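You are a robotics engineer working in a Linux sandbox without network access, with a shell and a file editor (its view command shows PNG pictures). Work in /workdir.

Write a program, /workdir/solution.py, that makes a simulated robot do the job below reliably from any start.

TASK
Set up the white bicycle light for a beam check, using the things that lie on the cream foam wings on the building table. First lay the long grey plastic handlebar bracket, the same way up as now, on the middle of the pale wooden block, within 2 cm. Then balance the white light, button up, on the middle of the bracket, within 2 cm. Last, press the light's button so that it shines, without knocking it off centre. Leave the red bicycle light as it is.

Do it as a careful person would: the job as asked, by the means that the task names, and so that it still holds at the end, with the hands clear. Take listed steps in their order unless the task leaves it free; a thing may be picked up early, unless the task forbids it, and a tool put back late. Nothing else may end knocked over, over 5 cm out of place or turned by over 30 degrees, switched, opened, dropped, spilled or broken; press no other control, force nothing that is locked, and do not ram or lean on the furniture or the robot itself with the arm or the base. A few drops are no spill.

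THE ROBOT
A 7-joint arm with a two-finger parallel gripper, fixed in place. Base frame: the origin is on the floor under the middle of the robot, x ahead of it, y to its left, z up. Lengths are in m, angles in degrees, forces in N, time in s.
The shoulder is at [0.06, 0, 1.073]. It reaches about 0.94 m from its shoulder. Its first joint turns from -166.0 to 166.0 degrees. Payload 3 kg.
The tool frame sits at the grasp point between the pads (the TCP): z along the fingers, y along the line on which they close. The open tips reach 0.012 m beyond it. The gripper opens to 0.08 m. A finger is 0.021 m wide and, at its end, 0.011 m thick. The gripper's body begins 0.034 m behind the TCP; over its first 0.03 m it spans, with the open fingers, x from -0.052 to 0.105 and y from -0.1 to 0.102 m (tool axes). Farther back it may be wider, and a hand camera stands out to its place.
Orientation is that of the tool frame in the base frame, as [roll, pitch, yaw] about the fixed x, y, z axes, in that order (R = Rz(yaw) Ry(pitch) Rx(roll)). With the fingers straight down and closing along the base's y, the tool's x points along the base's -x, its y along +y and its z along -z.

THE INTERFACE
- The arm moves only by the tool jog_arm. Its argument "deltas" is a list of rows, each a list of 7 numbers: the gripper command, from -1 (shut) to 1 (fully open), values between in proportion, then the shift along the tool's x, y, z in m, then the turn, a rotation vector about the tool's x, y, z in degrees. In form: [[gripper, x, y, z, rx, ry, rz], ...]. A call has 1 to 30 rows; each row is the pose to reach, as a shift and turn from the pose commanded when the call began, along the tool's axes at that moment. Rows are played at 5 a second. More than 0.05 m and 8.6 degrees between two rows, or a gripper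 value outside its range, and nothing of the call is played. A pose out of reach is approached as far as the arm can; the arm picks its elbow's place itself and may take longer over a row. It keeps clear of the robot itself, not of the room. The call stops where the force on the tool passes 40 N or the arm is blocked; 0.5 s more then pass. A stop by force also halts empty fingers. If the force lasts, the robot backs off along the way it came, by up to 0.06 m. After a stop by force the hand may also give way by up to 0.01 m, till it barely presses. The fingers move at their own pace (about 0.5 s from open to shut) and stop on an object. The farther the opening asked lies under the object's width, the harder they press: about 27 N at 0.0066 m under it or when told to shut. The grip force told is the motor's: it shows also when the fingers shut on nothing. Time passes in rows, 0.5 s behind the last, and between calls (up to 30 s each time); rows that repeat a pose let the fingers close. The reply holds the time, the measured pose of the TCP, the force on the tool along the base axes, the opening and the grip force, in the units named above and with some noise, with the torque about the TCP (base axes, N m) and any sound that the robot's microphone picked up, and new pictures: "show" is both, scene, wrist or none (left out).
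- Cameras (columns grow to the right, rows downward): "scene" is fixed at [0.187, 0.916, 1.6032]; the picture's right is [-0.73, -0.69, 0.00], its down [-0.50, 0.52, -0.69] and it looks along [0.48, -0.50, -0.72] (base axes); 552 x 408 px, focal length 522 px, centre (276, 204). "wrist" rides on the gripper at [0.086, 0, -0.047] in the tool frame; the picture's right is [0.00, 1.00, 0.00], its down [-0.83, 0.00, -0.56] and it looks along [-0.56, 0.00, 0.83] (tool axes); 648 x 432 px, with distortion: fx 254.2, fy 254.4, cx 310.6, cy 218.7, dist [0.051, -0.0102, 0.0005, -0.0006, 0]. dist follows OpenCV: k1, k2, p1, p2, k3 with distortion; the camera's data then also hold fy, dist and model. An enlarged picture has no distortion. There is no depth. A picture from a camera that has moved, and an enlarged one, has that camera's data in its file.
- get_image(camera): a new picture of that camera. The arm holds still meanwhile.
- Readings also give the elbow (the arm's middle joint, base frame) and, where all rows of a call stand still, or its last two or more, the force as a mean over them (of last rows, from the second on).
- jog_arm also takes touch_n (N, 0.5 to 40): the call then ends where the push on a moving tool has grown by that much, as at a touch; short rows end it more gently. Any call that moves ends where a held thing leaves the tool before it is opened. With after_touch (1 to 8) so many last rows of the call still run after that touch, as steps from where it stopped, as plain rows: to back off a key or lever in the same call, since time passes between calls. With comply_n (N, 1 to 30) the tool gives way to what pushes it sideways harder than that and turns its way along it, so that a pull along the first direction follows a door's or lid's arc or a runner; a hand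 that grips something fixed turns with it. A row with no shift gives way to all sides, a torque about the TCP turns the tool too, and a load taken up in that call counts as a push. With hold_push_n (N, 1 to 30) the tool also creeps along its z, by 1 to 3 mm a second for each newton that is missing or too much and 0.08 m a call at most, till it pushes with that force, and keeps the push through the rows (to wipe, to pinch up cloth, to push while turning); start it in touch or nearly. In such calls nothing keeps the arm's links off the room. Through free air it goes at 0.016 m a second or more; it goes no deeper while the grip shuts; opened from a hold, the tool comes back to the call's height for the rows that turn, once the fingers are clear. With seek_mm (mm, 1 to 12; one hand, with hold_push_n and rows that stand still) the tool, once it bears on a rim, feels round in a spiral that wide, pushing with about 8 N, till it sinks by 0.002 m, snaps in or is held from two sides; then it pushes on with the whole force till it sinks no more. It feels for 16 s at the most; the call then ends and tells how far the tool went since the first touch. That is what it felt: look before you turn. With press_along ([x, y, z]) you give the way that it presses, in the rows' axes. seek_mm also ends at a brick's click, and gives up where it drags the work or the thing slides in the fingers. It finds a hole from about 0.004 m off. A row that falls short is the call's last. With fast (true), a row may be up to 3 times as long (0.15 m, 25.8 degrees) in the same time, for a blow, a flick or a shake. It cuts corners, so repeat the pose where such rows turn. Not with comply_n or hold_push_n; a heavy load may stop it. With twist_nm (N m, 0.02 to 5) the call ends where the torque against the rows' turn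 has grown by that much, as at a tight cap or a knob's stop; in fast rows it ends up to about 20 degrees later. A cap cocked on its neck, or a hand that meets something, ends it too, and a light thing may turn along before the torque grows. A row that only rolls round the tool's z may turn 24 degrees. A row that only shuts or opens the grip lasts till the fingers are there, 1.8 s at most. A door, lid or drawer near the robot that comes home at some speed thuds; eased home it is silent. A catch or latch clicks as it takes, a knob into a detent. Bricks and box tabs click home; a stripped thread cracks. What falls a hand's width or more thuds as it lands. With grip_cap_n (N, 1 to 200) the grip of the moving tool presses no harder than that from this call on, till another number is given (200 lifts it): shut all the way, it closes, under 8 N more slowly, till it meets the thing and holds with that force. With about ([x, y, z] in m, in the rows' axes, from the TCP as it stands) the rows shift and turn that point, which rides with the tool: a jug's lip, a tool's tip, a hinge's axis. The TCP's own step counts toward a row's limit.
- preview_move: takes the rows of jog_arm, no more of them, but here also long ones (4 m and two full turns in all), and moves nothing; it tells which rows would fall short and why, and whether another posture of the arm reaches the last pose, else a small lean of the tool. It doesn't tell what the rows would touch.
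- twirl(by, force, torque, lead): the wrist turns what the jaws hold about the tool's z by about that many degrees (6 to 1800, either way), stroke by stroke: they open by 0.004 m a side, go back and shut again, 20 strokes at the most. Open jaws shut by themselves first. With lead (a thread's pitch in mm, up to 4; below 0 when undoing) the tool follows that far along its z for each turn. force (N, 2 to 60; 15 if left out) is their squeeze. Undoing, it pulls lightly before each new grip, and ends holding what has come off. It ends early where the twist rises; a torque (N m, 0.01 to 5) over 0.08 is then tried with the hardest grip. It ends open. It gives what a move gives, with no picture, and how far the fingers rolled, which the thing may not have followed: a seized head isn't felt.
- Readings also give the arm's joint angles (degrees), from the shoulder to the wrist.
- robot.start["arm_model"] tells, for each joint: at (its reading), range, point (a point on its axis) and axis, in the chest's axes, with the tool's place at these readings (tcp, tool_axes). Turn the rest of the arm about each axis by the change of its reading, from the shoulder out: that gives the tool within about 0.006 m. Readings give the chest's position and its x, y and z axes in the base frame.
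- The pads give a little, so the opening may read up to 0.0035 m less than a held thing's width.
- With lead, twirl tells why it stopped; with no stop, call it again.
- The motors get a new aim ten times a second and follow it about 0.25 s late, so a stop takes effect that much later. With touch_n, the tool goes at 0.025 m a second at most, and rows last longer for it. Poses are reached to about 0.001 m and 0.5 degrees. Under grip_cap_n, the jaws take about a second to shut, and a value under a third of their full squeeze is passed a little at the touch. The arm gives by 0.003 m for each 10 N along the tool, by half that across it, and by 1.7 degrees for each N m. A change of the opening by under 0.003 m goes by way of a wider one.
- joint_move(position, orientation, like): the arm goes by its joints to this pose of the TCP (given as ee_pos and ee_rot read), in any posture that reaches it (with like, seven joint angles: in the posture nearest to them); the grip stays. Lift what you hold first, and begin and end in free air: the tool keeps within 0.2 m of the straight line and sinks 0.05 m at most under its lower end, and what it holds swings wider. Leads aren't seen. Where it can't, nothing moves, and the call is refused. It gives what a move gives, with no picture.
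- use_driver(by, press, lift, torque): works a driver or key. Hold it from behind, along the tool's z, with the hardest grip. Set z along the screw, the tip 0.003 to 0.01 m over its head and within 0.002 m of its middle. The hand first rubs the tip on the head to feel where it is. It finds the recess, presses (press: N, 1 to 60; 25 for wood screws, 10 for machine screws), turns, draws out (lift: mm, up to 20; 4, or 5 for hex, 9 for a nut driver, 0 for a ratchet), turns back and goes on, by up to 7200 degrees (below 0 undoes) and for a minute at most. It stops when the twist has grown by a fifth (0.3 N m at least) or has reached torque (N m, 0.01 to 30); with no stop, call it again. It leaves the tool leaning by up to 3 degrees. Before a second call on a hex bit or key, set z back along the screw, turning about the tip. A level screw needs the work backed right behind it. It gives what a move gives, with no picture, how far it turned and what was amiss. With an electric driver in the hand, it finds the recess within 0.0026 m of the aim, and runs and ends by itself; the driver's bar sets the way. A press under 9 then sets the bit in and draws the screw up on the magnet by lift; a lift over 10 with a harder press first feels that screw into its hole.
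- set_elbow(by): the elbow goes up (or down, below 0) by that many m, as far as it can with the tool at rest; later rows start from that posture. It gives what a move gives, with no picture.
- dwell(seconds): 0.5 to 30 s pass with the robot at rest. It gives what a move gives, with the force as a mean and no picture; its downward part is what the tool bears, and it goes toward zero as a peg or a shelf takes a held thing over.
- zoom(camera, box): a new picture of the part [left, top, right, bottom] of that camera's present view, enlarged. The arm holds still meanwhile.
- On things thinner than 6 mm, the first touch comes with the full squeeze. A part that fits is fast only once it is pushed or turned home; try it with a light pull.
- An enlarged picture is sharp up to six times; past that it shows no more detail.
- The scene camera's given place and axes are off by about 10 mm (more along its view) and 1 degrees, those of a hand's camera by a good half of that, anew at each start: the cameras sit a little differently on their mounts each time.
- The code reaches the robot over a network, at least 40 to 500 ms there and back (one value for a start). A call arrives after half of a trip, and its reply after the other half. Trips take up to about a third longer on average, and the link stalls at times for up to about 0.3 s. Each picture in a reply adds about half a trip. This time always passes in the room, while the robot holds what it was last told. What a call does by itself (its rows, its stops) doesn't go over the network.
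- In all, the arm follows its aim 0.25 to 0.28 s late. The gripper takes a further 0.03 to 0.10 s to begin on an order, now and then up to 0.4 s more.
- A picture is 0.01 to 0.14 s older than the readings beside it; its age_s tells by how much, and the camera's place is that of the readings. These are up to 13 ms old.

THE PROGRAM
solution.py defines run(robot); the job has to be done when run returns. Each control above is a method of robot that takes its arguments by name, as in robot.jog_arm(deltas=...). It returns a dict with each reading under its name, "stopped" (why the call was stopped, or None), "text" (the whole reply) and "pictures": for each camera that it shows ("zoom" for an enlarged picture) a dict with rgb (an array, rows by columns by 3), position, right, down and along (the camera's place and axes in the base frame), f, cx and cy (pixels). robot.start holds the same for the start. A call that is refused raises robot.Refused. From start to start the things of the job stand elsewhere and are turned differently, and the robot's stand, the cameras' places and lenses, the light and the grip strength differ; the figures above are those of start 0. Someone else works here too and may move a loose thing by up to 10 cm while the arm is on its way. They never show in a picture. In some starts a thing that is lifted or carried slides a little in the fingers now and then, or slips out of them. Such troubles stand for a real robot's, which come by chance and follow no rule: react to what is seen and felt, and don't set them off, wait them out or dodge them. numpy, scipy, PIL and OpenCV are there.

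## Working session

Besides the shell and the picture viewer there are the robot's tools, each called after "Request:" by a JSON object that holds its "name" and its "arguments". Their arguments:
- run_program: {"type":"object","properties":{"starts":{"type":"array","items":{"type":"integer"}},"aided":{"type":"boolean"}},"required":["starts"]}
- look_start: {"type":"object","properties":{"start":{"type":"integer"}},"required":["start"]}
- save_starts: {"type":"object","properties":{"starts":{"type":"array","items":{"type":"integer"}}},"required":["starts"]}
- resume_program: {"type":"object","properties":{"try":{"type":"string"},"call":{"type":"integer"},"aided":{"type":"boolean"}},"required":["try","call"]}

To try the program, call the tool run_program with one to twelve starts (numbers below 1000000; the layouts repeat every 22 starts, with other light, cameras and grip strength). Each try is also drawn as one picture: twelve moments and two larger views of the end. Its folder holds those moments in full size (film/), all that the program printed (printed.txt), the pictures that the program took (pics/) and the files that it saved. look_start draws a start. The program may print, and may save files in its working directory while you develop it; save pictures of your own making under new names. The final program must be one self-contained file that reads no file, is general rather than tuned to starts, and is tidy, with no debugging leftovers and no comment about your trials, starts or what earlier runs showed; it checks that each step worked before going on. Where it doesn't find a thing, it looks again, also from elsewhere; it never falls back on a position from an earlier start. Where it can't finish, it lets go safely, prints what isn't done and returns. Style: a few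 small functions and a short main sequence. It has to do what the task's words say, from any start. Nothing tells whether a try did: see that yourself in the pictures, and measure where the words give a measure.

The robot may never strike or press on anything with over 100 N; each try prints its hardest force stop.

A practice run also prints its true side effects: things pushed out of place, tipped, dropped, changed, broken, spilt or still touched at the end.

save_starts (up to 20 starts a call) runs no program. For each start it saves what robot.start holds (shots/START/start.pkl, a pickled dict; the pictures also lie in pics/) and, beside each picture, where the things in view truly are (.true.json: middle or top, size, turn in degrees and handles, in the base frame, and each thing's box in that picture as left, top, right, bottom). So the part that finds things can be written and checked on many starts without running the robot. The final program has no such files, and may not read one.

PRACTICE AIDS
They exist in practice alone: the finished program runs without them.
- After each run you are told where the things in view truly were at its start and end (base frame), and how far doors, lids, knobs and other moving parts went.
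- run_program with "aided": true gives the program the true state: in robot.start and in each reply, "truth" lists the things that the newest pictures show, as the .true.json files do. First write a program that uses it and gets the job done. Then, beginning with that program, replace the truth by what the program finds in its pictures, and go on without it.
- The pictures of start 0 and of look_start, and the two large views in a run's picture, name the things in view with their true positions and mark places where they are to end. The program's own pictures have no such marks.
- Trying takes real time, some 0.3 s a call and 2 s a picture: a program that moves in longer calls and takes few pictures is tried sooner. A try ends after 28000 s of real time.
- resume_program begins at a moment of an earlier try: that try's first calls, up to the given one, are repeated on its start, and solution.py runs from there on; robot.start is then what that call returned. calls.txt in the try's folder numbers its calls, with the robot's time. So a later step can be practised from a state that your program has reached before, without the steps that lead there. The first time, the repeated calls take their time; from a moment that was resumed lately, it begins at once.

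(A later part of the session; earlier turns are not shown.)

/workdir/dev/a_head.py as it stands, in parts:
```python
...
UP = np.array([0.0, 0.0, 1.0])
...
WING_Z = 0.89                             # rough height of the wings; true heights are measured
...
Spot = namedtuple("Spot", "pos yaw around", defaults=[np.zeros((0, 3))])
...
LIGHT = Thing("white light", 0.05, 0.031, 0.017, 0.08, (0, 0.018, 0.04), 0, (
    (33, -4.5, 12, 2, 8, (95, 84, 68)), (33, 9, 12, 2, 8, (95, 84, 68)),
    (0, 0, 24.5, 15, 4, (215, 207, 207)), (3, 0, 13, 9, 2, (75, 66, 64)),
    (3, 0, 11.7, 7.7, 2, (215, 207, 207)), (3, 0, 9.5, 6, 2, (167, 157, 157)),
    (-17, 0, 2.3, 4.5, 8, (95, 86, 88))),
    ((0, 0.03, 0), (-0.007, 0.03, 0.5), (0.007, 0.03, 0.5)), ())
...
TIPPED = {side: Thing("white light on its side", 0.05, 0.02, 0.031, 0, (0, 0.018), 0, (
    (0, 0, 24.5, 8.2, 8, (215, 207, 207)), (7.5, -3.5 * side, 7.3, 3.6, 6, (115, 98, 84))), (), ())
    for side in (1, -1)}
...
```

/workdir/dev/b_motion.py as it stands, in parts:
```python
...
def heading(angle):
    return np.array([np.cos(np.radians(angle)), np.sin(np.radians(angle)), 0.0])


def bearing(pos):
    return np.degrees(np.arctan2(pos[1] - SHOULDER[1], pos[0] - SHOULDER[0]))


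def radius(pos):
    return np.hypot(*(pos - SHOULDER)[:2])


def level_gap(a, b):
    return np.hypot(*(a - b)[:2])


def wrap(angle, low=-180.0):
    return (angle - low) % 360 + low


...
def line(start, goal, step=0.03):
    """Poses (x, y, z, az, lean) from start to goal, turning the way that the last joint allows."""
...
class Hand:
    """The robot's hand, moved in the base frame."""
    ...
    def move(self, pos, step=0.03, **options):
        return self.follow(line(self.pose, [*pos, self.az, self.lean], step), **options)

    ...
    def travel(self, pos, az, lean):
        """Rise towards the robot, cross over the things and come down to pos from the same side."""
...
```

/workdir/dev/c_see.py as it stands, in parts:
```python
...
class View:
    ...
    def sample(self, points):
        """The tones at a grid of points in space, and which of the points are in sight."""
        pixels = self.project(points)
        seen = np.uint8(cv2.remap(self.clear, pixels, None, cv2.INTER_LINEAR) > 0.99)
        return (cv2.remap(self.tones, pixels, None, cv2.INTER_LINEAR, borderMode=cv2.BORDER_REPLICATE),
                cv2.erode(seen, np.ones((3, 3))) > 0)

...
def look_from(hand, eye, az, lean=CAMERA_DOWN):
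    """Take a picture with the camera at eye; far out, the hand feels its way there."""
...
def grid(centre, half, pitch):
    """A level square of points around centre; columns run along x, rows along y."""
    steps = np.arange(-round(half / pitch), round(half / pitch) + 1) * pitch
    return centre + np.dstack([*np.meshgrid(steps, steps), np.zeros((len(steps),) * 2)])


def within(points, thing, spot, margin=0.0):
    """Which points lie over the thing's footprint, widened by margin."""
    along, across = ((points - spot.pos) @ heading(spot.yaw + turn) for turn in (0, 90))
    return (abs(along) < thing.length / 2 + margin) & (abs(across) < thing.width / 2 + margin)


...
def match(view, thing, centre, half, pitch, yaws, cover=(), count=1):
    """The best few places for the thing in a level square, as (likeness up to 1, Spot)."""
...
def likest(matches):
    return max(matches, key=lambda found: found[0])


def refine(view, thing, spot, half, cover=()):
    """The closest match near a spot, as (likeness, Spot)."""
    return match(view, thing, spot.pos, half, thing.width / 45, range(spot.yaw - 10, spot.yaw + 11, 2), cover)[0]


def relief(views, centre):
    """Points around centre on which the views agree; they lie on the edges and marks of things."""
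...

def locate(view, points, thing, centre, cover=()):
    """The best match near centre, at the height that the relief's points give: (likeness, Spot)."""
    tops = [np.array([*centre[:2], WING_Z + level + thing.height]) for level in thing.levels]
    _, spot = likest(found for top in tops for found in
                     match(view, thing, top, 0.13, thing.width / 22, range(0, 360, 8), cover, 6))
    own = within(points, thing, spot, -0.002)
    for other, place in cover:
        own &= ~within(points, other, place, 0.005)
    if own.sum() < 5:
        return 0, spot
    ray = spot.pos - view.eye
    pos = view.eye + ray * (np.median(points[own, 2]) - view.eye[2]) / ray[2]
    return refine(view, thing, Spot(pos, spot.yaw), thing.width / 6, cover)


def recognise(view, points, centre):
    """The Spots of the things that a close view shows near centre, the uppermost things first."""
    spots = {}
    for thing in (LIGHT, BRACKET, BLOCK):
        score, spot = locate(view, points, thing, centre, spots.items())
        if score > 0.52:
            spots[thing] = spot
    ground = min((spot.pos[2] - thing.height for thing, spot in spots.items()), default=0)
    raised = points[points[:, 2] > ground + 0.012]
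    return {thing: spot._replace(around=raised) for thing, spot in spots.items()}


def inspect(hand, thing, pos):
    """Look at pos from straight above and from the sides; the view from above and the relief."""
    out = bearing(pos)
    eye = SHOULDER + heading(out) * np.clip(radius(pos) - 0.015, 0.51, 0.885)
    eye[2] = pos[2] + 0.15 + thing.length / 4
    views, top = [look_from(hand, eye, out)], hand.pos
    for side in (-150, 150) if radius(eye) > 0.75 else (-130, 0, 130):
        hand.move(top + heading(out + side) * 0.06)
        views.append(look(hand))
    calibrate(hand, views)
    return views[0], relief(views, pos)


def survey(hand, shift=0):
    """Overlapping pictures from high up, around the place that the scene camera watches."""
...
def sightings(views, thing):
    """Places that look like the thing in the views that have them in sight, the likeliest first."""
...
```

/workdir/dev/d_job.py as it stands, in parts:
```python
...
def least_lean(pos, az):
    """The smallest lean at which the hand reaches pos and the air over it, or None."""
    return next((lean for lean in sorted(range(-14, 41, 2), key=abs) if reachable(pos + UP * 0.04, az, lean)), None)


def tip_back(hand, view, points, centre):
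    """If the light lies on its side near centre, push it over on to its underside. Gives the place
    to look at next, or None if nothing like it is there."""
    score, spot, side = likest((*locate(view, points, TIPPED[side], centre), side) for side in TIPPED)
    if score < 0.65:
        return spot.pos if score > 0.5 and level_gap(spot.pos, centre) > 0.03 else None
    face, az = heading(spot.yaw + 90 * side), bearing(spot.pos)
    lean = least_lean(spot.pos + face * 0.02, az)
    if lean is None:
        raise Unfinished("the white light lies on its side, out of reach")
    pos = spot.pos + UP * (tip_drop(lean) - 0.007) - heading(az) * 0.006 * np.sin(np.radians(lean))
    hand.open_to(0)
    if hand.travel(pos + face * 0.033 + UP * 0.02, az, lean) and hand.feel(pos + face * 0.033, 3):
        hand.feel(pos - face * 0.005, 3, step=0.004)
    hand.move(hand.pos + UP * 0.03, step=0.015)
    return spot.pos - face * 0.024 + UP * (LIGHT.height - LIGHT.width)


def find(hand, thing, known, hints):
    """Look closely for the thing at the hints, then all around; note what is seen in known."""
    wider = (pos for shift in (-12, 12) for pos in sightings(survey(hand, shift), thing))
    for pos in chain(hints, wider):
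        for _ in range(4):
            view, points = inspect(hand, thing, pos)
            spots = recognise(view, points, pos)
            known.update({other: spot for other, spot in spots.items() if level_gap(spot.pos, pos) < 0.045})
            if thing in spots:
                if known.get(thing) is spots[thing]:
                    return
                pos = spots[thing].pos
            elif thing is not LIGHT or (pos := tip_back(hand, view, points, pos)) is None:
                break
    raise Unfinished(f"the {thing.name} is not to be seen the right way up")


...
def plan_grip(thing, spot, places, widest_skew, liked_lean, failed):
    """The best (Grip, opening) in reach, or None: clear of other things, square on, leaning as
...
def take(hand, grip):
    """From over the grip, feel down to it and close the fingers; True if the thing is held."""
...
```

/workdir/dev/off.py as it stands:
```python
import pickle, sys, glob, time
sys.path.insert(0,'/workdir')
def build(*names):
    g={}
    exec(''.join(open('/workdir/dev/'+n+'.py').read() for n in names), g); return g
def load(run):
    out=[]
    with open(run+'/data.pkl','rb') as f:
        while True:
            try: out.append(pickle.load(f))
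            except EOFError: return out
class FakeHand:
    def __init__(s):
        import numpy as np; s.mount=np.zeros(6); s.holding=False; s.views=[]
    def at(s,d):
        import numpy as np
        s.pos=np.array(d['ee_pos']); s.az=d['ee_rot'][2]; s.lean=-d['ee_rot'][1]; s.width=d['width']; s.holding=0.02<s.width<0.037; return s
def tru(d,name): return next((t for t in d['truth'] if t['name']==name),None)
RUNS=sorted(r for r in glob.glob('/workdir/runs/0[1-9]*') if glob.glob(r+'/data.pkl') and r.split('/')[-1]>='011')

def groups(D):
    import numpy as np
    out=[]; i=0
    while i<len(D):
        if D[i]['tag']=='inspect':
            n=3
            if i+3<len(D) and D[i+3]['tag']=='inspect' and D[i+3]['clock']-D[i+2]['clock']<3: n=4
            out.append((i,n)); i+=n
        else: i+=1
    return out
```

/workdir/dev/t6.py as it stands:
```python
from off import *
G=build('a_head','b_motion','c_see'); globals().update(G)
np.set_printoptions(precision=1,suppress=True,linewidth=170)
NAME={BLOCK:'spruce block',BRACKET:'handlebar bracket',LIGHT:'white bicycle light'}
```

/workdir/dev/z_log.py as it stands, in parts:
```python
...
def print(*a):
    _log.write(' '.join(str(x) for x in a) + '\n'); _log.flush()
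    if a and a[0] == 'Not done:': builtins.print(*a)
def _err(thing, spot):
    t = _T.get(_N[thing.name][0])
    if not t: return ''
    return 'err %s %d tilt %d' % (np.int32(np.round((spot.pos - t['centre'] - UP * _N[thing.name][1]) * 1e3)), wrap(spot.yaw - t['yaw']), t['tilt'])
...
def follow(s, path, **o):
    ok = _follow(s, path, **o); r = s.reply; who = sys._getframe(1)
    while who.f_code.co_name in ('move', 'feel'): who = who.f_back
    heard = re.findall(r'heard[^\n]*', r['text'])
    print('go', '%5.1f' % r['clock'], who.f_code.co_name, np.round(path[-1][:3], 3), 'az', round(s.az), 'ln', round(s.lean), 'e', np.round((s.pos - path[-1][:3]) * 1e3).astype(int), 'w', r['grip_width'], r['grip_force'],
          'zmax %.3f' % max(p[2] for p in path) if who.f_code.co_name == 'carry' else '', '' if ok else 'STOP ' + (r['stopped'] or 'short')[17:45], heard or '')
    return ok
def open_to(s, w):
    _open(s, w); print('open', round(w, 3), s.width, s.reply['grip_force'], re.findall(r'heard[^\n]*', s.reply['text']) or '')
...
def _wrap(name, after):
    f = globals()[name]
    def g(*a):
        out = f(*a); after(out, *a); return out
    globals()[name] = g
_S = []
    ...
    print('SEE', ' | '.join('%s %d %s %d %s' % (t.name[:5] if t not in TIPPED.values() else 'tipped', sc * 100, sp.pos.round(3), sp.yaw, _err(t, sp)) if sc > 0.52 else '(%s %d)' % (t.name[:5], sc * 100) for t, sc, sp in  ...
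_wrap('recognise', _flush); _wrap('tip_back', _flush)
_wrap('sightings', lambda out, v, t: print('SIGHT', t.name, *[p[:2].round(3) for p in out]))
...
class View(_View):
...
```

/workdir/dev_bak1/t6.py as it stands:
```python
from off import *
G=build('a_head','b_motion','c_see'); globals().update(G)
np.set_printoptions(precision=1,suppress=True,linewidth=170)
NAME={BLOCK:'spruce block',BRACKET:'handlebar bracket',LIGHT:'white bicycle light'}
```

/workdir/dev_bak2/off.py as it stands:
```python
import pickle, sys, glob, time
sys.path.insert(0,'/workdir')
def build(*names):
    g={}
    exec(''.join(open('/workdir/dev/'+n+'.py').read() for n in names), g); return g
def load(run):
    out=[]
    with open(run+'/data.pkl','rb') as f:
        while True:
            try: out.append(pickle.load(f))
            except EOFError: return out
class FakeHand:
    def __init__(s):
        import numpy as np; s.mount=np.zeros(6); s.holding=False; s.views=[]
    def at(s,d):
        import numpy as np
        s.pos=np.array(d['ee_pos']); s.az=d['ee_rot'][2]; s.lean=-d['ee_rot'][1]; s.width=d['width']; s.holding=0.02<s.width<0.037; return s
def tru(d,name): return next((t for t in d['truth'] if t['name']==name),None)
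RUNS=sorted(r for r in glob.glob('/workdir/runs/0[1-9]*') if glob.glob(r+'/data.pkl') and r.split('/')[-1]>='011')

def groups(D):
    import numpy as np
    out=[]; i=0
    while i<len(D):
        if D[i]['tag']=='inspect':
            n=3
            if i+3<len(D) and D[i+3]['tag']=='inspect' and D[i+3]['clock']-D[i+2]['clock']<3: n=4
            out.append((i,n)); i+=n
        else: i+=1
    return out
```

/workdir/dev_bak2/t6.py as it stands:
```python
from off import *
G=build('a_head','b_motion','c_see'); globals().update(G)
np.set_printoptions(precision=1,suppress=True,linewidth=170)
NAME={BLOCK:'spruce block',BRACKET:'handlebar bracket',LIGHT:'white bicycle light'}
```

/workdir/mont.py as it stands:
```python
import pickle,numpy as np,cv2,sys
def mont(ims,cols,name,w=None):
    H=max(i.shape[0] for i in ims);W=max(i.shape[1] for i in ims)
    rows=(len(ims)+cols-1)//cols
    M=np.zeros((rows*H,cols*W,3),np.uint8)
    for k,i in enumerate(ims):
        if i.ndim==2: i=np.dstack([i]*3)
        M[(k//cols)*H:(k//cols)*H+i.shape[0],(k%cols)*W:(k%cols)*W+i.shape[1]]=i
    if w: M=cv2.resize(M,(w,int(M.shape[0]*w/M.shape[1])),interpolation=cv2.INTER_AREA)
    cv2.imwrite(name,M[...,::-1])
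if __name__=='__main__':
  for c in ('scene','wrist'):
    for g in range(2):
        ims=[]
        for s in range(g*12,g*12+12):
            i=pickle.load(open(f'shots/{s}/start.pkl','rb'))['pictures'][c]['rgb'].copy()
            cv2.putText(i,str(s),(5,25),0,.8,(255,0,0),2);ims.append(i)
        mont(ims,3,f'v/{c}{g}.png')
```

```bash
cd /workdir && cat > dev/x3.py <<'E'

def run(robot):
    hand = Hand(robot); hand.reply = robot.dwell(seconds=0.5); hand.mount = np.array([-4.3, 5.4, -10.7, -2.1, -7.1, 4.6]) / 1e3
    hand.views = [0] * 13; hand.opening = 0
    def where():
        look_from(hand, np.array([0.5, -0.55, 1.15]), -50)
        t = _T.get('white bicycle light'); print('END truth', t); return t
    t = where(); done = 0
    for trial, (az, roll) in enumerate([(-50, 65), (-100, -65), (-140, 70), (-60, -70), (-170, 65), (-90, 60), (-120, -60), (-50, -65), (-80, 75), (-130, -75)]):
        if not t or done >= 4: break
        if 30 < t['tilt'] < 150: break
        spot = Spot(np.array(t['centre']) + UP * .0085, int(t['yaw']))
        grip, opening = plan_grip(LIGHT, spot, LIGHT.grips[:1], 0, 0, [])
        hand.open_to(opening); hand.travel(grip.pos + UP * .05, grip.az, grip.lean); take(hand, grip)
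        hand.move(hand.pos + UP * .1); hand.follow(line(hand.pose, [0.52, -0.58, 0.985, az, 0]))
        robot.jog_arm(deltas=[[-1, 0, 0, 0, roll * k / 10, 0, 0] for k in (*range(1, 11), 10)])
        robot.jog_arm(deltas=[[0.6, 0, 0, 0, 0, 0, 0]] * 5)
        hand.opening = 0.064; hand.reply = robot.jog_arm(deltas=[[0.6, 0, 0, 0, -roll * k / 10, 0, 0] for k in (*range(1, 11), 10)])
        hand.open_to(0); t = where()
        if t and 30 < t['tilt'] < 150:
            known = {}; done += 1
            find(hand, LIGHT, known, [np.array([0.52, -0.58, 0.903])]); t = where()
E
cat dev/a_head.py dev/b_motion.py dev/c_see.py dev/d_job.py dev/z_log.py dev/x3.py > solution.py
```

```text
(no output)
```

Request:
{"name": "resume_program", "arguments": {"try": "022_start19", "call": 105, "aided": true}}

```text
start 19: the program crashed; ended at 264 s after 30 calls; force stops 0; side effects: front light tipped; picture: runs/025_start19/film.png
truly, at the start (base frame, m): handlebar bracket middle [0.766, -0.566, 0.897], turned 180.0 degrees; spruce block middle [0.427, -0.789, 0.899], turned -103.0 degrees; white bicycle light middle [0.467, -0.454, 0.896], turned -139.0 degrees; white light button middle [0.466, -0.456, 0.906], slid to -0.0 (shut 0.0, open 0.001); rubber strap middle [0.424, -0.487, 0.893], turned to 0.2 degrees (shut -85.0, open 85.0); blue battery pack middle [0.329, -0.293, 0.915], turned 174.0 degrees; foam wing middle [0.432, -0.289, 0.884], turned 180.0 degrees; white battery pack middle [0.489, -0.344, 0.904], turned -178.0 degrees; black battery lead middle [0.479, -0.263, 0.892], turned to -0.4 degrees (shut -70.0, open 70.0); red battery lead middle [0.484, -0.259, 0.893], turned to -0.6 degrees (shut -70.0, open 70.0); red battery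 lead middle [0.345, -0.214, 0.9], turned to -0.5 degrees (shut -70.0, open 70.0); black battery lead middle [0.331, -0.217, 0.898], turned to -0.3 degrees (shut -70.0, open 70.0); balance lead middle [0.324, -0.202, 0.911], turned to -0.1 degrees (shut -80.0, open 80.0); balance lead middle [0.485, -0.227, 0.9], turned to -0.9 degrees (shut -80.0, open 80.0); black battery lead middle [0.366, -0.179, 0.902], turned to 0.0 degrees (shut -80.0, open 80.0); black battery lead middle [0.475, -0.209, 0.89], turned to 0.0 degrees (shut -80.0, open 80.0)
truly, at the end (base frame, m): handlebar bracket middle [0.43, -0.79, 0.919], turned 108.0 degrees; spruce block middle [0.427, -0.789, 0.899], turned -103.0 degrees; white bicycle light middle [0.54, -0.518, 0.898], turned -31.0 degrees; white light button middle [0.547, -0.511, 0.898], slid to -0.0 (shut 0.0, open 0.001); rubber strap middle [0.575, -0.559, 0.898], turned to 22.7 degrees (shut -85.0, open 85.0); white battery pack middle [0.489, -0.344, 0.904], turned -178.0 degrees; foam wing middle [0.432, -0.289, 0.884], turned 180.0 degrees; fibreboard building board middle [0.555, -0.373, 0.874], turned 180.0 degrees; blue battery pack middle [0.607, -0.304, 0.914], turned 176.0 degrees; foam wing middle [0.688, -0.285, 0.883], turned 180.0 degrees; balance lead middle [0.485, -0.227, 0.9], turned to -1.4 degrees (shut -80.0, open 80.0); red bicycle light middle [0.65, -0.672, 0.9], turned -90.0 degrees; red light button middle [0.65, -0.675, 0.91], slid to -0.0 (shut 0.0, open 0.001); black battery lead middle [0.475, -0.209, 0.89], turned to 0.0 degrees (shut -80.0, open 80.0); red battery lead middle [0.613, -0.227, 0.899], turned to -0.2 degrees (shut -70.0, open 70.0); red battery lead middle [0.493, -0.198, 0.889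], turned to 0.0 degrees (shut -80.0, open 80.0)
truly, parts that move: white light button slides from 0 (shut) to 1 (open) mm: -0 at the start, -0 to -0 on the way, -0 at the end; rubber strap turns from -85 (shut) to 85 (open) degrees: 0.2 at the start, 0.2 to 22.7 on the way, 22.7 at the end; black battery lead turns from -70 (shut) to 70 (open) degrees: -0.4 at the start, -0.4 to -0.4 on the way, -0.4 at the end; red battery lead turns from -70 (shut) to 70 (open) degrees: -0.6 at the start, -0.6 to -0.6 on the way, -0.6 at the end; red battery lead turns from -70 (shut) to 70 (open) degrees: -0.5 at the start, -0.5 to -0.5 on the way, -0.5 at the end; black battery lead turns from -70 (shut) to 70 (open) degrees: -0.3 at the start, -0.3 to -0.3 on the way, -0.3 at the end; balance lead turns from -80 (shut) to 80 (open) degrees: -0.1 at the start, -0.1 to -0.1 on the way, -0.1 at the end; balance lead turns from -80 (shut) to 80 (open) degrees: -0.9 at the start, -0.9 to -0.9 on the way, -0.9 at the end
Traceback (most recent call last):
  File "solution.py", line 821, in run
    find(hand, LIGHT, known, [np.array([0.52, -0.58, 0.903])]); t = where()
    ~~~~^^^^^^^^^^^^^^^^^^^^^^^^^^^^^^^^^^^^^^^^^^^^^^^^^^^^^^
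  File "solution.py", line 502, in find
    for pos in chain(hints, wider):
               ~~~~~^^^^^^^^^^^^^^
  File "solution.py", line 501, in <genexpr>
    wider = (pos for shift in (-12, 12) for pos in sightings(survey(hand, shift), thing))
                                                             ~~~~~~^^^^^^^^^^^^^
  File "solution.py", line 423, in survey
    scene = hand.robot.start["pictures"]["scene"]
            ~~~~~~~~~~~~~~~~~~~~~~~~~~~~^^^^^^^^^
KeyError: 'scene'
```

```bash
cd /workdir && grep -E 'END|SEE|tip_back|STOP' runs/025_start19/log.txt | sed "s/  */ /g; s/'name.*'centre'//; s/'size[^]]*\]//" | cut -c1-170; cat runs/025_start19/printed.txt
```

```text
END truth {: [0.527, -0.52, 0.893], , 'yaw': 178.0, 'tilt': 3, 'foot_top_z': [0.883, 0.903]}
END truth {: [0.54, -0.518, 0.898], , 'yaw': -31.0, 'tilt': 92, 'foot_top_z': [0.88, 0.916]}
SEE 
SEE 
Traceback (most recent call last):
  File "solution.py", line 821, in run
    find(hand, LIGHT, known, [np.array([0.52, -0.58, 0.903])]); t = where()
    ~~~~^^^^^^^^^^^^^^^^^^^^^^^^^^^^^^^^^^^^^^^^^^^^^^^^^^^^^^
  File "solution.py", line 502, in find
    for pos in chain(hints, wider):
               ~~~~~^^^^^^^^^^^^^^
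  File "solution.py", line 501, in <genexpr>
    wider = (pos for shift in (-12, 12) for pos in sightings(survey(hand, shift), thing))
                                                             ~~~~~~^^^^^^^^^^^^^
  File "solution.py", line 423, in survey
    scene = hand.robot.start["pictures"]["scene"]
            ~~~~~~~~~~~~~~~~~~~~~~~~~~~~^^^^^^^^^
KeyError: 'scene'
```

```bash
cd /workdir/dev; cat > t25.py <<'E'
from t6 import *
from mont import mont
r,k=sys.argv[1].split(':'); r=next(x for x in RUNS if x.endswith(r)); D=load(r); h=FakeHand(); I,n=groups(D)[int(k)]
h.mount=D[min(I+n,len(D)-1)]['mount']; V=[View(h.at(d),d['pic']) for d in D[I:I+n]]; t=tru(D[I],NAME[LIGHT]); print(t)
c=np.array([0.52,-0.58,.9]) if len(sys.argv)<3 else V[0].eye*[1,1,0]+UP*.9; P=relief(V,c)
top=np.array(t['centre'])+UP*.0155
for s in TIPPED:
    sc,sp=locate(V[0],P,TIPPED[s],c); print(s,sc,sp[:2], [int(100*refine(v,TIPPED[s],Spot(top,int(t['yaw'])),0.003)[0]) for v in V])
    print([(int(100*a),int(1e3*level_gap(b.pos,top)),b.yaw) for a,b in match(V[0],TIPPED[s],np.array([*c[:2],WING_Z+.031]),.13,.02/22,range(0,360,8),(),6)])
print(np.sort(P[within(P,TIPPED[1],Spot(top,t['yaw']),-.002),2])*1e3)
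mont([d['pic']['rgb'] for d in D[I:I+n]],2,'/workdir/v/m.png')
E
python3 t25.py 025_start19:0
```

```text
{'name': 'white bicycle light', 'centre': [0.54, -0.518, 0.898], 'size': [0.05, 0.031, 0.017], 'yaw': -31.0, 'tilt': 92, 'foot_top_z': [0.88, 0.916]}
1 0.35151878 (array([ 0.5, -0.7,  0.9]), 256) [56, 49, 40, 61]
[(53, 3, 336), (-18, 196, 352), (26, 38, 272), (32, 30, 88), (51, 41, 88), (-6, 29, 272)]
-1 0 (array([ 0.4, -0.7,  0.9]), 352) [1, 16, 9, 13]
[(-14, 38, 272), (37, 40, 88), (65, 195, 352), (-20, 30, 272), (57, 30, 88), (29, 196, 168)]
[908. 910. 910. 910. 910. 910. 910. 910. 910. 910. 910. 912. 912. 912. 912. 912. 912. 912. 912. 912. 912. 912. 912. 912. 912. 912. 912. 912. 912. 912. 912. 912. 912.
 912. 914.]
```

View /workdir/v/m.png

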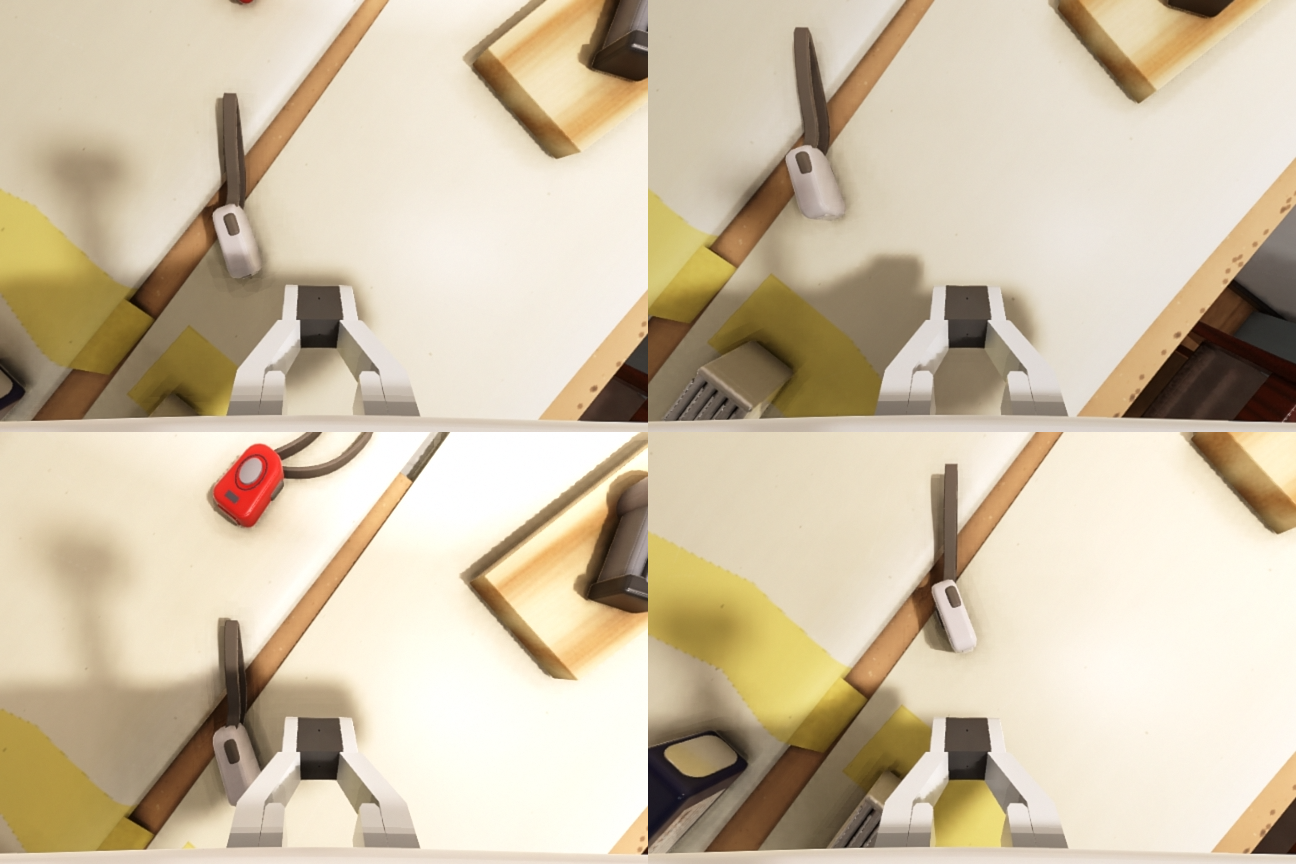

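```bash
cd /workdir && python3 - <<'E'
def sub(f,a,b):
    s=open(f).read(); assert s.count(a)==1,(f,a,s.count(a)); open(f,'w').write(s.replace(a,b))
C,J,Z='dev/c_see.py','dev/d_job.py','dev/z_log.py'
s=open(C).read(); i=s.index('def locate'); j=s.index('    own = within(points, thing, spot, -0.002)')
s=s[:i]+'''def guesses(view, thing, centre, cover=()):
    """Rough matches near centre, at each of the levels on which the thing may rest."""
    tops = [np.array([*centre[:2], WING_Z + level + thing.height]) for level in thing.levels]
    return [found for top in tops
            for found in match(view, thing, top, 0.13, thing.width / 22, range(0, 360, 8), cover, 8)]


def locate(view, points, thing, spot, cover=()):
    """The close match for a guess, at the height that the relief's points give: (likeness, Spot)."""
'''+s[j:]
s=s.replace('''        score, spot = locate(view, points, thing, centre, spots.items())
''','''        _, guess = likest(guesses(view, thing, centre, spots.items()))
        score, spot = locate(view, points, thing, guess, spots.items())
''')
s=s.replace('def inspect(','''def on_its_side(view, points, centre):
    """The Spot of the light, headed the way its button faces, if it lies on its side near centre."""
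    found, usual = [(0.45, None)], np.median(view.tones, (0, 1))
    for side, thing in TIPPED.items():
        for _, guess in guesses(view, thing, centre):
            score, spot = locate(view, points, thing, guess)
            plain, _ = view.sample(grid(spot.pos - heading(spot.yaw) * 0.012, 0.004, 0.001))
            bright, warm, green = np.median(plain, (0, 1)) - usual
            if bright > -0.45 and warm + green < -0.1:
                found.append((score, spot._replace(yaw=spot.yaw + 90 * side)))
    return likest(found)[1]


def inspect(''')
open(C,'w').write(s)
s=open(J).read(); i=s.index('def tip_back'); j=s.index('    lean = least_lean(spot.pos + face')
s=s[:i]+'''def tip_back(hand, spot):
    """Push the light over from its side on to its underside; the place where it should land."""
    face, az = heading(spot.yaw), bearing(spot.pos)
'''+s[j:]
s=s.replace('''            elif thing is not LIGHT or (pos := tip_back(hand, view, points, pos)) is None:
                break
''','''            elif thing is LIGHT and (tipped := on_its_side(view, points, pos)):
                pos = tip_back(hand, tipped)
            else:
                break
''')
open(J,'w').write(s)
sub(Z,"_wrap('tip_back', _flush)","_wrap('on_its_side', lambda out, *a: (print('SEE side', out and (out.pos.round(3), out.yaw, _err(TIPPED[1], out)), sorted(int(s[1] * 100) for s in _S)[-4:]), _S.clear()))")
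E
cat > dev/x3.py <<'E'

def run(robot):
    hand = Hand(robot); known = {}; rng = np.random.default_rng(1)
    views = survey(hand); T = {x['name']: x for v in [0] for x in robot.get_image(camera='scene')['truth']}
    find(hand, LIGHT, known, sightings(views, LIGHT))
    def where(p):
        look_from(hand, p + UP * .25, bearing(p))
        t = _T.get('white bicycle light'); print('END truth', t); return t
    things = {}
    for d in [pickle.load(f) for f in [open('data.pkl', 'rb')] for _ in range(7)]: things.update({x['name']: np.array(x['centre']) for x in d['truth']})
    wings = [np.array(x['centre']) for d in [pickle.load(f) for f in [open('data.pkl', 'rb')] for _ in range(7)] for x in d['truth'] if 'wing' in x['name']]
    mid = (things['white bicycle light'] + things['spruce block'] + things['handlebar bracket'] + things['red bicycle light']) / 4
    P = grid(mid, .12, .01).reshape(-1, 3); O = np.array([p for n, p in things.items() if not any(w in n for w in ('wing', 'board', 'white bic', 'white light', 'strap'))])
    place = max(P, key=lambda p: min(np.linalg.norm(O - p, axis=1).min(), .16) - .5 * max(0, radius(p) - .68) - .1 * level_gap(p, mid)); print('END place', place)
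    t = where(known[LIGHT].pos); done = 0
    for trial in range(12):
        if not t or done >= 4: break
        if not 30 < t['tilt'] < 150:
            spot = Spot(np.array(t['centre']) + UP * .0085, int(t['yaw'])); roll = rng.choice([-1, 1]) * rng.uniform(60, 72)
            grip, opening = plan_grip(LIGHT, spot, LIGHT.grips[:1], 0, 0, [])
            hand.open_to(opening); hand.travel(grip.pos + UP * .05, grip.az, grip.lean); take(hand, grip)
            hand.move(hand.pos + UP * .1); hand.follow(line(hand.pose, [*place[:2], 0.985, bearing(place) - rng.uniform(0, 130), 0]))
            robot.jog_arm(deltas=[[-1, 0, 0, 0, roll * k / 10, 0, 0] for k in (*range(1, 11), 10)])
            robot.jog_arm(deltas=[[0.6, 0, 0, 0, 0, 0, 0]] * 5)
            hand.opening = 0.064; hand.reply = robot.jog_arm(deltas=[[0.6, 0, 0, 0, -roll * k / 10, 0, 0] for k in (*range(1, 11), 10)])
            hand.open_to(0); t = where(place)
        if t and 30 < t['tilt'] < 150:
            done += 1; c = np.array(t['centre']); pos = c + np.r_[rng.uniform(-.05, .05, 2), 0.005]
            b = np.array(_T['white light button']['centre']) - c if 'white light button' in _T else None
            view, points = inspect(hand, LIGHT, pos); recognise(view, points, pos); spot = on_its_side(view, points, pos)
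            if not spot and b is not None:
                print('END by truth'); spot = Spot(c + UP * .0155, t['yaw'] + 90 * np.sign(b @ heading(t['yaw'] + 90)))
            if spot: print('END lands', tip_back(hand, spot).round(3))
            t = where(c)
E
cat dev/a_head.py dev/b_motion.py dev/c_see.py dev/d_job.py dev/z_log.py dev/x3.py > solution.py
cd dev; cat > t26.py <<'E'
from t6 import *
for a in sys.argv[1:]:
  r=next(x for x in RUNS if x.endswith(a)); D=load(r); h=FakeHand(); o=[]
  for I,n in groups(D):
    h.mount=D[min(I+n,len(D)-1)]['mount']; V=[View(h.at(d),d['pic']) for d in D[I:I+n]]; t=tru(D[I],NAME[LIGHT])
    c=V[0].eye*[1,1,0]+UP*.9
    near=t and level_gap(np.array(t['centre']),c)<.14
    if near and t['tilt']<20: continue
    P=relief(V,c); S=[]; L=G['likest']; G['likest']=lambda m:(S.extend(m),L(m))[1]; sp=on_its_side(V[0],P,c); G['likest']=L
    sc=max([s for s,p in S if p]+[0])
    o.append('%d'%(sc*100) + (' [TRUE %s %s]'%(t['tilt'],sp and (np.int32((sp.pos-t['centre'])*1e3),wrap(sp.yaw-t['yaw']))) if near else ''))
  print(r[-12:],*o,flush=True)
E
(python3 t26.py 025_start19 022_start19 023_start42 023_start43 023_start44 019_start6 > /tmp/a.txt &  python3 t26.py 023_start45 023_start46 023_start47 019_start10 019_start12 013_start16 013_start17 > /tmp/b.txt; wait); cat /tmp/a.txt /tmp/b.txt
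```

```text
/025_start19 58 [TRUE 92 (array([ 3,  0, 12], dtype=int32), 87.0)]
/022_start19 0 0 0 90 [TRUE 91 (array([ 0,  0, 13], dtype=int32), 88.0)] 77 [TRUE 91 (array([ 0,  0, 11], dtype=int32), 88.0)] 34 21 0 31 40
/023_start42 0 7 17
/023_start43 0 15 0
/023_start44 0 0 36 0
s/019_start6 0 46 0
/023_start45 0 0 0
/023_start46 0 10 0
/023_start47 0 0
/019_start10 0 43 0
/019_start12 0 34 37 0
/013_start16
/013_start17
```

Request:
{"name": "run_program", "arguments": {"starts": [0,19,5], "aided": true}}

```text
start 0: the program ran to its end; ended at 248 s after 133 calls; force stops 0; side effects: front light tipped; front light was dropped, not set down; picture: runs/026_start0/film.png
truly, at the start (base frame, m): handlebar bracket middle [0.54, 0.775, 0.896], turned -90.0 degrees; spruce block middle [0.689, 0.386, 0.901], turned 4.0 degrees; white bicycle light middle [0.496, 0.501, 0.894], turned -121.0 degrees; white light button middle [0.495, 0.499, 0.904], slid to -0.0 (shut 0.0, open 0.001); blue battery pack middle [0.293, 0.329, 0.915], turned -96.0 degrees; foam wing middle [0.289, 0.432, 0.884], turned -90.0 degrees; balance lead middle [0.202, 0.324, 0.911], turned to -0.1 degrees (shut -80.0, open 80.0); red battery lead middle [0.214, 0.345, 0.9], turned to -0.5 degrees (shut -70.0, open 70.0); black battery lead middle [0.217, 0.331, 0.898], turned to -0.3 degrees (shut -70.0, open 70.0); white battery pack middle [0.344, 0.49, 0.904], turned -88.0 degrees; red battery lead middle [0.149, 0.364, 0.925], turned to -0.0 degrees (shut -80.0, open 80.0); black battery lead middle [0.179, 0.366, 0.902], turned to 0.0 degrees (shut -80.0, open 80.0); black battery lead middle [0.263, 0.479, 0.892], turned to -0.4 degrees (shut -70.0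, open 70.0); red battery lead middle [0.259, 0.484, 0.893], turned to -0.6 degrees (shut -70.0, open 70.0); balance lead middle [0.227, 0.485, 0.9], turned to -0.9 degrees (shut -80.0, open 80.0); red battery lead middle [0.169, 0.388, 0.894], turned to 0.0 degrees (shut -80.0, open 80.0)
truly, at the end (base frame, m): handlebar bracket middle [0.54, 0.775, 0.896], turned -90.0 degrees; spruce block middle [0.689, 0.386, 0.901], turned 4.0 degrees; white bicycle light middle [0.514, 0.531, 0.899], turned -132.0 degrees; white light button middle [0.519, 0.522, 0.899], slid to -0.0 (shut 0.0, open 0.001); rubber strap middle [0.471, 0.496, 0.901], turned to 4.5 degrees (shut -85.0, open 85.0); white battery pack middle [0.344, 0.49, 0.904], turned -88.0 degrees; foam wing middle [0.289, 0.432, 0.884], turned -90.0 degrees; fibreboard building board middle [0.372, 0.555, 0.874], turned -90.0 degrees; blue battery pack middle [0.303, 0.607, 0.914], turned -94.0 degrees; red light button middle [0.675, 0.651, 0.91], slid to -0.0 (shut 0.0, open 0.001); red bicycle light middle [0.672, 0.65, 0.9], turned 0.0 degrees; black battery lead middle [0.263, 0.479, 0.892], turned to -0.5 degrees (shut -70.0, open 70.0); blue battery pack middle [0.293, 0.329, 0.915], turned -96.0 degrees; foam wing middle [0.285, 0.688, 0.883], turned -90.0 degrees; balance lead middle [0.227, 0.485, 0.9], turned to -1.5 degrees (shut -80.0, open 80.0); rubber strap middle [0.727, 0.631, 0.896], turned to 0.2 degrees (shut -85.0, open 85.0)
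truly, parts that move: white light button slides from 0 (shut) to 1 (open) mm: -0 at the start, -0 to -0 on the way, -0 at the end; balance lead turns from -80 (shut) to 80 (open) degrees: -0.1 at the start, -0.3 to -0.1 on the way, -0.3 at the end; red battery lead turns from -70 (shut) to 70 (open) degrees: -0.5 at the start, -0.6 to -0.5 on the way, -0.6 at the end; black battery lead turns from -70 (shut) to 70 (open) degrees: -0.3 at the start, -0.6 to -0.3 on the way, -0.6 at the end; red battery lead turns from -80 (shut) to 80 (open) degrees: -0 at the start, -0 to -0 on the way, -0 at the end; black battery lead turns from -80 (shut) to 80 (open) degrees: 0 at the start, 0 to 0 on the way, 0 at the end; black battery lead turns from -70 (shut) to 70 (open) degrees: -0.4 at the start, -0.5 to -0.4 on the way, -0.5 at the end; red battery lead turns from -70 (shut) to 70 (open) degrees: -0.6 at the start, -0.6 to -0.6 on the way, -0.6 at the end

start 19: the program ran to its end; ended at 255 s after 133 calls; force stops 0; side effects: front light tipped; front light was dropped, not set down; picture: runs/026_start19/film.png
truly, at the start (base frame, m): handlebar bracket middle [0.766, -0.566, 0.897], turned 180.0 degrees; spruce block middle [0.427, -0.789, 0.899], turned -103.0 degrees; white bicycle light middle [0.467, -0.454, 0.896], turned -139.0 degrees; white light button middle [0.466, -0.456, 0.906], slid to -0.0 (shut 0.0, open 0.001); rubber strap middle [0.424, -0.487, 0.893], turned to 0.2 degrees (shut -85.0, open 85.0); blue battery pack middle [0.329, -0.293, 0.915], turned 174.0 degrees; foam wing middle [0.432, -0.289, 0.884], turned 180.0 degrees; white battery pack middle [0.489, -0.344, 0.904], turned -178.0 degrees; black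 battery lead middle [0.479, -0.263, 0.892], turned to -0.4 degrees (shut -70.0, open 70.0); red battery lead middle [0.484, -0.259, 0.893], turned to -0.6 degrees (shut -70.0, open 70.0); red battery lead middle [0.345, -0.214, 0.9], turned to -0.5 degrees (shut -70.0, open 70.0); black battery lead middle [0.331, -0.217, 0.898], turned to -0.3 degrees (shut -70.0, open 70.0); balance lead middle [0.324, -0.202, 0.911], turned to -0.1 degrees (shut -80.0, open 80.0); balance lead middle [0.485, -0.227, 0.9], turned to -0.9 degrees (shut -80.0, open 80.0); black battery lead middle [0.366, -0.179, 0.902], turned to 0.0 degrees (shut -80.0, open 80.0); black battery lead middle [0.475, -0.209, 0.89], turned to 0.0 degrees (shut -80.0, open 80.0)
truly, at the end (base frame, m): handlebar bracket middle [0.766, -0.566, 0.897], turned 180.0 degrees; spruce block middle [0.427, -0.789, 0.899], turned -103.0 degrees; white bicycle light middle [0.549, -0.51, 0.898], turned 132.0 degrees; white light button middle [0.54, -0.514, 0.898], slid to -0.0 (shut 0.0, open 0.001); rubber strap middle [0.519, -0.464, 0.9], turned to 4.8 degrees (shut -85.0, open 85.0); white battery pack middle [0.489, -0.344, 0.904], turned -178.0 degrees; foam wing middle [0.432, -0.289, 0.884], turned 180.0 degrees; blue battery pack middle [0.607, -0.304, 0.914], turned 176.0 degrees; fibreboard building board middle [0.555, -0.373, 0.874], turned 180.0 degrees; red light button middle [0.65, -0.675, 0.91], slid to -0.0 (shut 0.0, open 0.001); red bicycle light middle [0.65, -0.672, 0.9], turned -90.0 degrees; foam wing middle [0.688, -0.285, 0.883], turned 180.0 degrees; blue battery pack middle [0.329, -0.293, 0.915], turned 174.0 degrees; balance lead middle [0.485, -0.227, 0.9], turned to -1.4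 degrees (shut -80.0, open 80.0); rubber strap middle [0.631, -0.727, 0.896], turned to 0.2 degrees (shut -85.0, open 85.0); black battery lead middle [0.608, -0.225, 0.899], turned to -0.1 degrees (shut -70.0, open 70.0)
truly, parts that move: white light button slides from 0 (shut) to 1 (open) mm: -0 at the start, -0 to -0 on the way, -0 at the end; rubber strap turns from -85 (shut) to 85 (open) degrees: 0.2 at the start, -12.5 to 51.3 on the way, 4.8 at the end; black battery lead turns from -70 (shut) to 70 (open) degrees: -0.4 at the start, -0.5 to -0.4 on the way, -0.5 at the end; red battery lead turns from -70 (shut) to 70 (open) degrees: -0.6 at the start, -1 to -0.6 on the way, -1 at the end; red battery lead turns from -70 (shut) to 70 (open) degrees: -0.5 at the start, -0.6 to -0.5 on the way, -0.6 at the end; black battery lead turns from -70 (shut) to 70 (open) degrees: -0.3 at the start, -0.3 to -0.3 on the way, -0.3 at the end; balance lead turns from -80 (shut) to 80 (open) degrees: -0.1 at the start, -0.3 to -0.1 on the way, -0.3 at the end; balance lead turns from -80 (shut) to 80 (open) degrees: -0.9 at the start, -1.4 to -0.9 on the way, -1.4 at the end

start 5: the program ran to its end; ended at 252 s after 133 calls; force stops 0; side effects: front light tipped; picture: runs/026_start5/film.png
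truly, at the start (base frame, m): handlebar bracket middle [0.491, 0.633, 0.903], turned -90.0 degrees; spruce block middle [0.64, 0.41, 0.9], turned 0.0 degrees; white bicycle light middle [0.523, 0.338, 0.902], turned 97.0 degrees; white light button middle [0.522, 0.342, 0.912], slid to -0.0 (shut 0.0, open 0.001); white battery pack middle [0.344, 0.49, 0.904], turned -88.0 degrees; red battery lead middle [0.259, 0.484, 0.893], turned to -0.6 degrees (shut -70.0, open 70.0); black battery lead middle [0.263, 0.479, 0.892], turned to -0.4 degrees (shut -70.0, open 70.0); balance lead middle [0.227, 0.485, 0.9], turned to -0.9 degrees (shut -80.0, open 80.0); foam wing middle [0.289, 0.432, 0.884], turned -90.0 degrees; blue battery pack middle [0.293, 0.329, 0.915], turned -96.0 degrees; blue battery pack middle [0.303, 0.607, 0.914], turned -94.0 degrees; black battery lead middle [0.208, 0.475, 0.89], turned to 0.0 degrees (shut -80.0, open 80.0); red battery lead middle [0.198, 0.493, 0.89], turned to 0.0 degrees (shut -80.0, open 80.0); black battery lead middle [0.172, 0.439, 0.903], turned to 0.0 degrees (shut -80.0, open 80.0); fibreboard building board middle [0.372, 0.555, 0.874], turned -90.0 degrees; balance lead middle [0.15, 0.482, 0.914], turned to -0.0 degrees (shut -80.0, open 80.0)
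truly, at the end (base frame, m): handlebar bracket middle [0.491, 0.633, 0.903], turned -90.0 degrees; spruce block middle [0.641, 0.41, 0.9], turned 0.0 degrees; white bicycle light middle [0.456, 0.533, 0.898], turned -129.0 degrees; white light button middle [0.462, 0.524, 0.899], slid to -0.0 (shut 0.0, open 0.001); rubber strap middle [0.42, 0.492, 0.901], turned to -4.0 degrees (shut -85.0, open 85.0); white battery pack middle [0.344, 0.49, 0.904], turned -88.0 degrees; foam wing middle [0.289, 0.432, 0.884], turned -90.0 degrees; blue battery pack middle [0.303, 0.607, 0.914], turned -94.0 degrees; fibreboard building board middle [0.372, 0.555, 0.874], turned -90.0 degrees; black battery lead middle [0.263, 0.479, 0.892], turned to -0.5 degrees (shut -70.0, open 70.0); blue battery pack middle [0.293, 0.329, 0.915], turned -96.0 degrees; balance lead middle [0.227, 0.485, 0.9], turned to -1.6 degrees (shut -80.0, open 80.0); foam wing middle [0.285, 0.688, 0.883], turned -90.0 degrees; black battery lead middle [0.208, 0.475, 0.89], turned to 0.0 degrees (shut -80.0, open 80.0); red battery lead middle [0.198, 0.493, 0.889], turned to 0.0 degrees (shut -80.0, open 80.0); black battery lead middle [0.225, 0.608, 0.899], turned to -0.1 degrees (shut -70.0, open 70.0)
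truly, parts that move: white light button slides from 0 (shut) to 1 (open) mm: -0 at the start, -0 to -0 on the way, -0 at the end; red battery lead turns from -70 (shut) to 70 (open) degrees: -0.6 at the start, -1 to -0.6 on the way, -1 at the end; black battery lead turns from -70 (shut) to 70 (open) degrees: -0.4 at the start, -0.5 to -0.4 on the way, -0.5 at the end; balance lead turns from -80 (shut) to 80 (open) degrees: -0.9 at the start, -1.5 to -0.9 on the way, -1.5 at the end; black battery lead turns from -80 (shut) to 80 (open) degrees: 0 at the start, 0 to 0 on the way, 0 at the end; red battery lead turns from -80 (shut) to 80 (open) degrees: 0 at the start, 0 to 0 on the way, 0 at the end; black battery lead turns from -80 (shut) to 80 (open) degrees: 0 at the start, 0 to 0 on the way, 0 at the end; balance lead turns from -80 (shut) to 80 (open) degrees: -0 at the start, -0 to -0 on the way, -0 at the end
```

```bash
cd /workdir && for r in runs/026_*; do echo == $r; grep -E 'END|SEE|STOP' $r/log.txt | sed "s/  */ /g; s/'name.*'centre'//; s/'size[^]]*\]//; s/, 'foot.*//; s/END //" | cut -c1-150; tail -3 $r/printed.txt; done
```

```text
== runs/026_start0
SEE white 87 [0.497 0.501 0.902] 238 err [1 0 0] -1 tilt 3
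place [0.51925 0.498 0.89775]
truth {: [0.496, 0.501, 0.894], , 'yaw': -121.0, 'tilt': 3
truth {: [0.573, 0.456, 0.903], , 'yaw': -155.0, 'tilt': 87
SEE woode 86 [0.69 0.387 0.91 ] 4 err [1 1 0] 0 tilt 3
SEE side (array([0.573, 0.456, 0.916]), 296, 'err [ 0 0 -2] 91 tilt 87') [46, 55, 57, 65]
lands [0.562 0.477 0.902]
truth {: [0.56, 0.478, 0.901], , 'yaw': -138.0, 'tilt': 88
SEE 
SEE side (array([0.56 , 0.477, 0.914]), 310, 'err [ 0 -1 -2] 88 tilt 88') [43, 49, 62, 70]
lands [0.544 0.496 0.9 ]
truth {: [0.545, 0.495, 0.901], , 'yaw': -136.0, 'tilt': 88
SEE 
SEE side (array([0.544, 0.495, 0.914]), 314, 'err [-1 0 -2] 90 tilt 88') [43, 52, 53, 82]
lands [0.528 0.512 0.9 ]
truth {: [0.529, 0.513, 0.9], , 'yaw': -135.0, 'tilt': 88
SEE 
SEE side (array([0.529, 0.513, 0.912]), 314, 'err [ 0 0 -3] 89 tilt 88') [46, 47, 47, 74]
lands [0.512 0.53 0.898]
truth {: [0.514, 0.531, 0.899], , 'yaw': -132.0, 'tilt': 88
== runs/026_start19
SEE white 84 [ 0.469 -0.453 0.904] 220 err [2 1 0] -1 tilt 3 | (woode 45)
place [ 0.4975 -0.52025 0.898 ]
truth {: [0.467, -0.454, 0.896], , 'yaw': -139.0, 'tilt': 3
truth {: [0.467, -0.566, 0.902], , 'yaw': 121.0, 'tilt': 87
SEE 
SEE side None [42, 42, 44, 45]
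by truth
lands [ 0.488 -0.554 0.904]
truth {: [0.487, -0.554, 0.901], , 'yaw': 126.0, 'tilt': 88
SEE 
SEE side (array([ 0.488, -0.552, 0.914]), 216, 'err [ 1 2 -2] 90 tilt 88') [30, 31, 66, 86]
lands [ 0.507 -0.537 0.9 ]
truth {: [0.508, -0.54, 0.9], , 'yaw': 128.0, 'tilt': 88
SEE (brack 44) | (woode 42)
SEE side (array([ 0.509, -0.537, 0.914]), 218, 'err [ 1 3 -1] 90 tilt 88') [48, 54, 67, 83]
lands [ 0.528 -0.523 0.9 ]
truth {: [0.529, -0.524, 0.899], , 'yaw': 130.0, 'tilt': 88
SEE (brack 42)
SEE side (array([ 0.529, -0.522, 0.912]), 220, 'err [ 0 2 -2] 90 tilt 88') [28, 29, 30, 87]
lands [ 0.548 -0.507 0.898]
truth {: [0.549, -0.51, 0.898], , 'yaw': 132.0, 'tilt': 88
== runs/026_start5
SEE white 71 [0.522 0.338 0.91 ] 100 err [-1 0 0] 3 tilt 3 | (brack 45)
place [0.5015 0.47775 0.90125]
truth {: [0.523, 0.338, 0.902], , 'yaw': 97.0, 'tilt': 3
truth {: [0.538, 0.474, 0.902], , 'yaw': -103.0, 'tilt': 89
SEE woode 82 [0.641 0.41 0.906] -2 err [ 0 0 -3] -2 tilt 3
SEE side (array([0.538, 0.472, 0.914]), 348, 'err [ 0 -2 -3] 91 tilt 89') [45, 60, 75, 76]
lands [0.514 0.477 0.9 ]
truth {: [0.512, 0.482, 0.901], , 'yaw': -107.0, 'tilt': 89
SEE brack 72 [0.49 0.633 0.912] 270 err [-1 0 1] 0 tilt 3 | woode 70 [0.637 0.411 0.908] -2 err [-4 1 -1] -2 tilt 3
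SEE side (array([0.511, 0.48 , 0.914]), 340, 'err [-1 -2 -2] 87 tilt 89') [35, 35, 40, 74]
lands [0.488 0.488 0.9 ]
truth {: [0.492, 0.497, 0.9], , 'yaw': -128.0, 'tilt': 88
SEE brack 59 [0.489 0.625 0.91 ] 272 err [-2 -8 -1] 2 tilt 3
SEE side (array([0.489, 0.495, 0.912]), 320, 'err [-3 -2 -3] 88 tilt 88') [34, 34, 41, 80]
lands [0.471 0.51 0.898]
truth {: [0.473, 0.516, 0.899], , 'yaw': -131.0, 'tilt': 88
SEE (white 46) | brack 56 [0.49 0.633 0.912] 272 err [-1 0 1] 2 tilt 3 | (woode 43)
SEE side (array([0.471, 0.514, 0.912]), 318, 'err [-2 -2 -2] 89 tilt 88') [36, 47, 47, 70]
lands [0.453 0.53 0.898]
truth {: [0.456, 0.533, 0.898], , 'yaw': -129.0, 'tilt': 88
```

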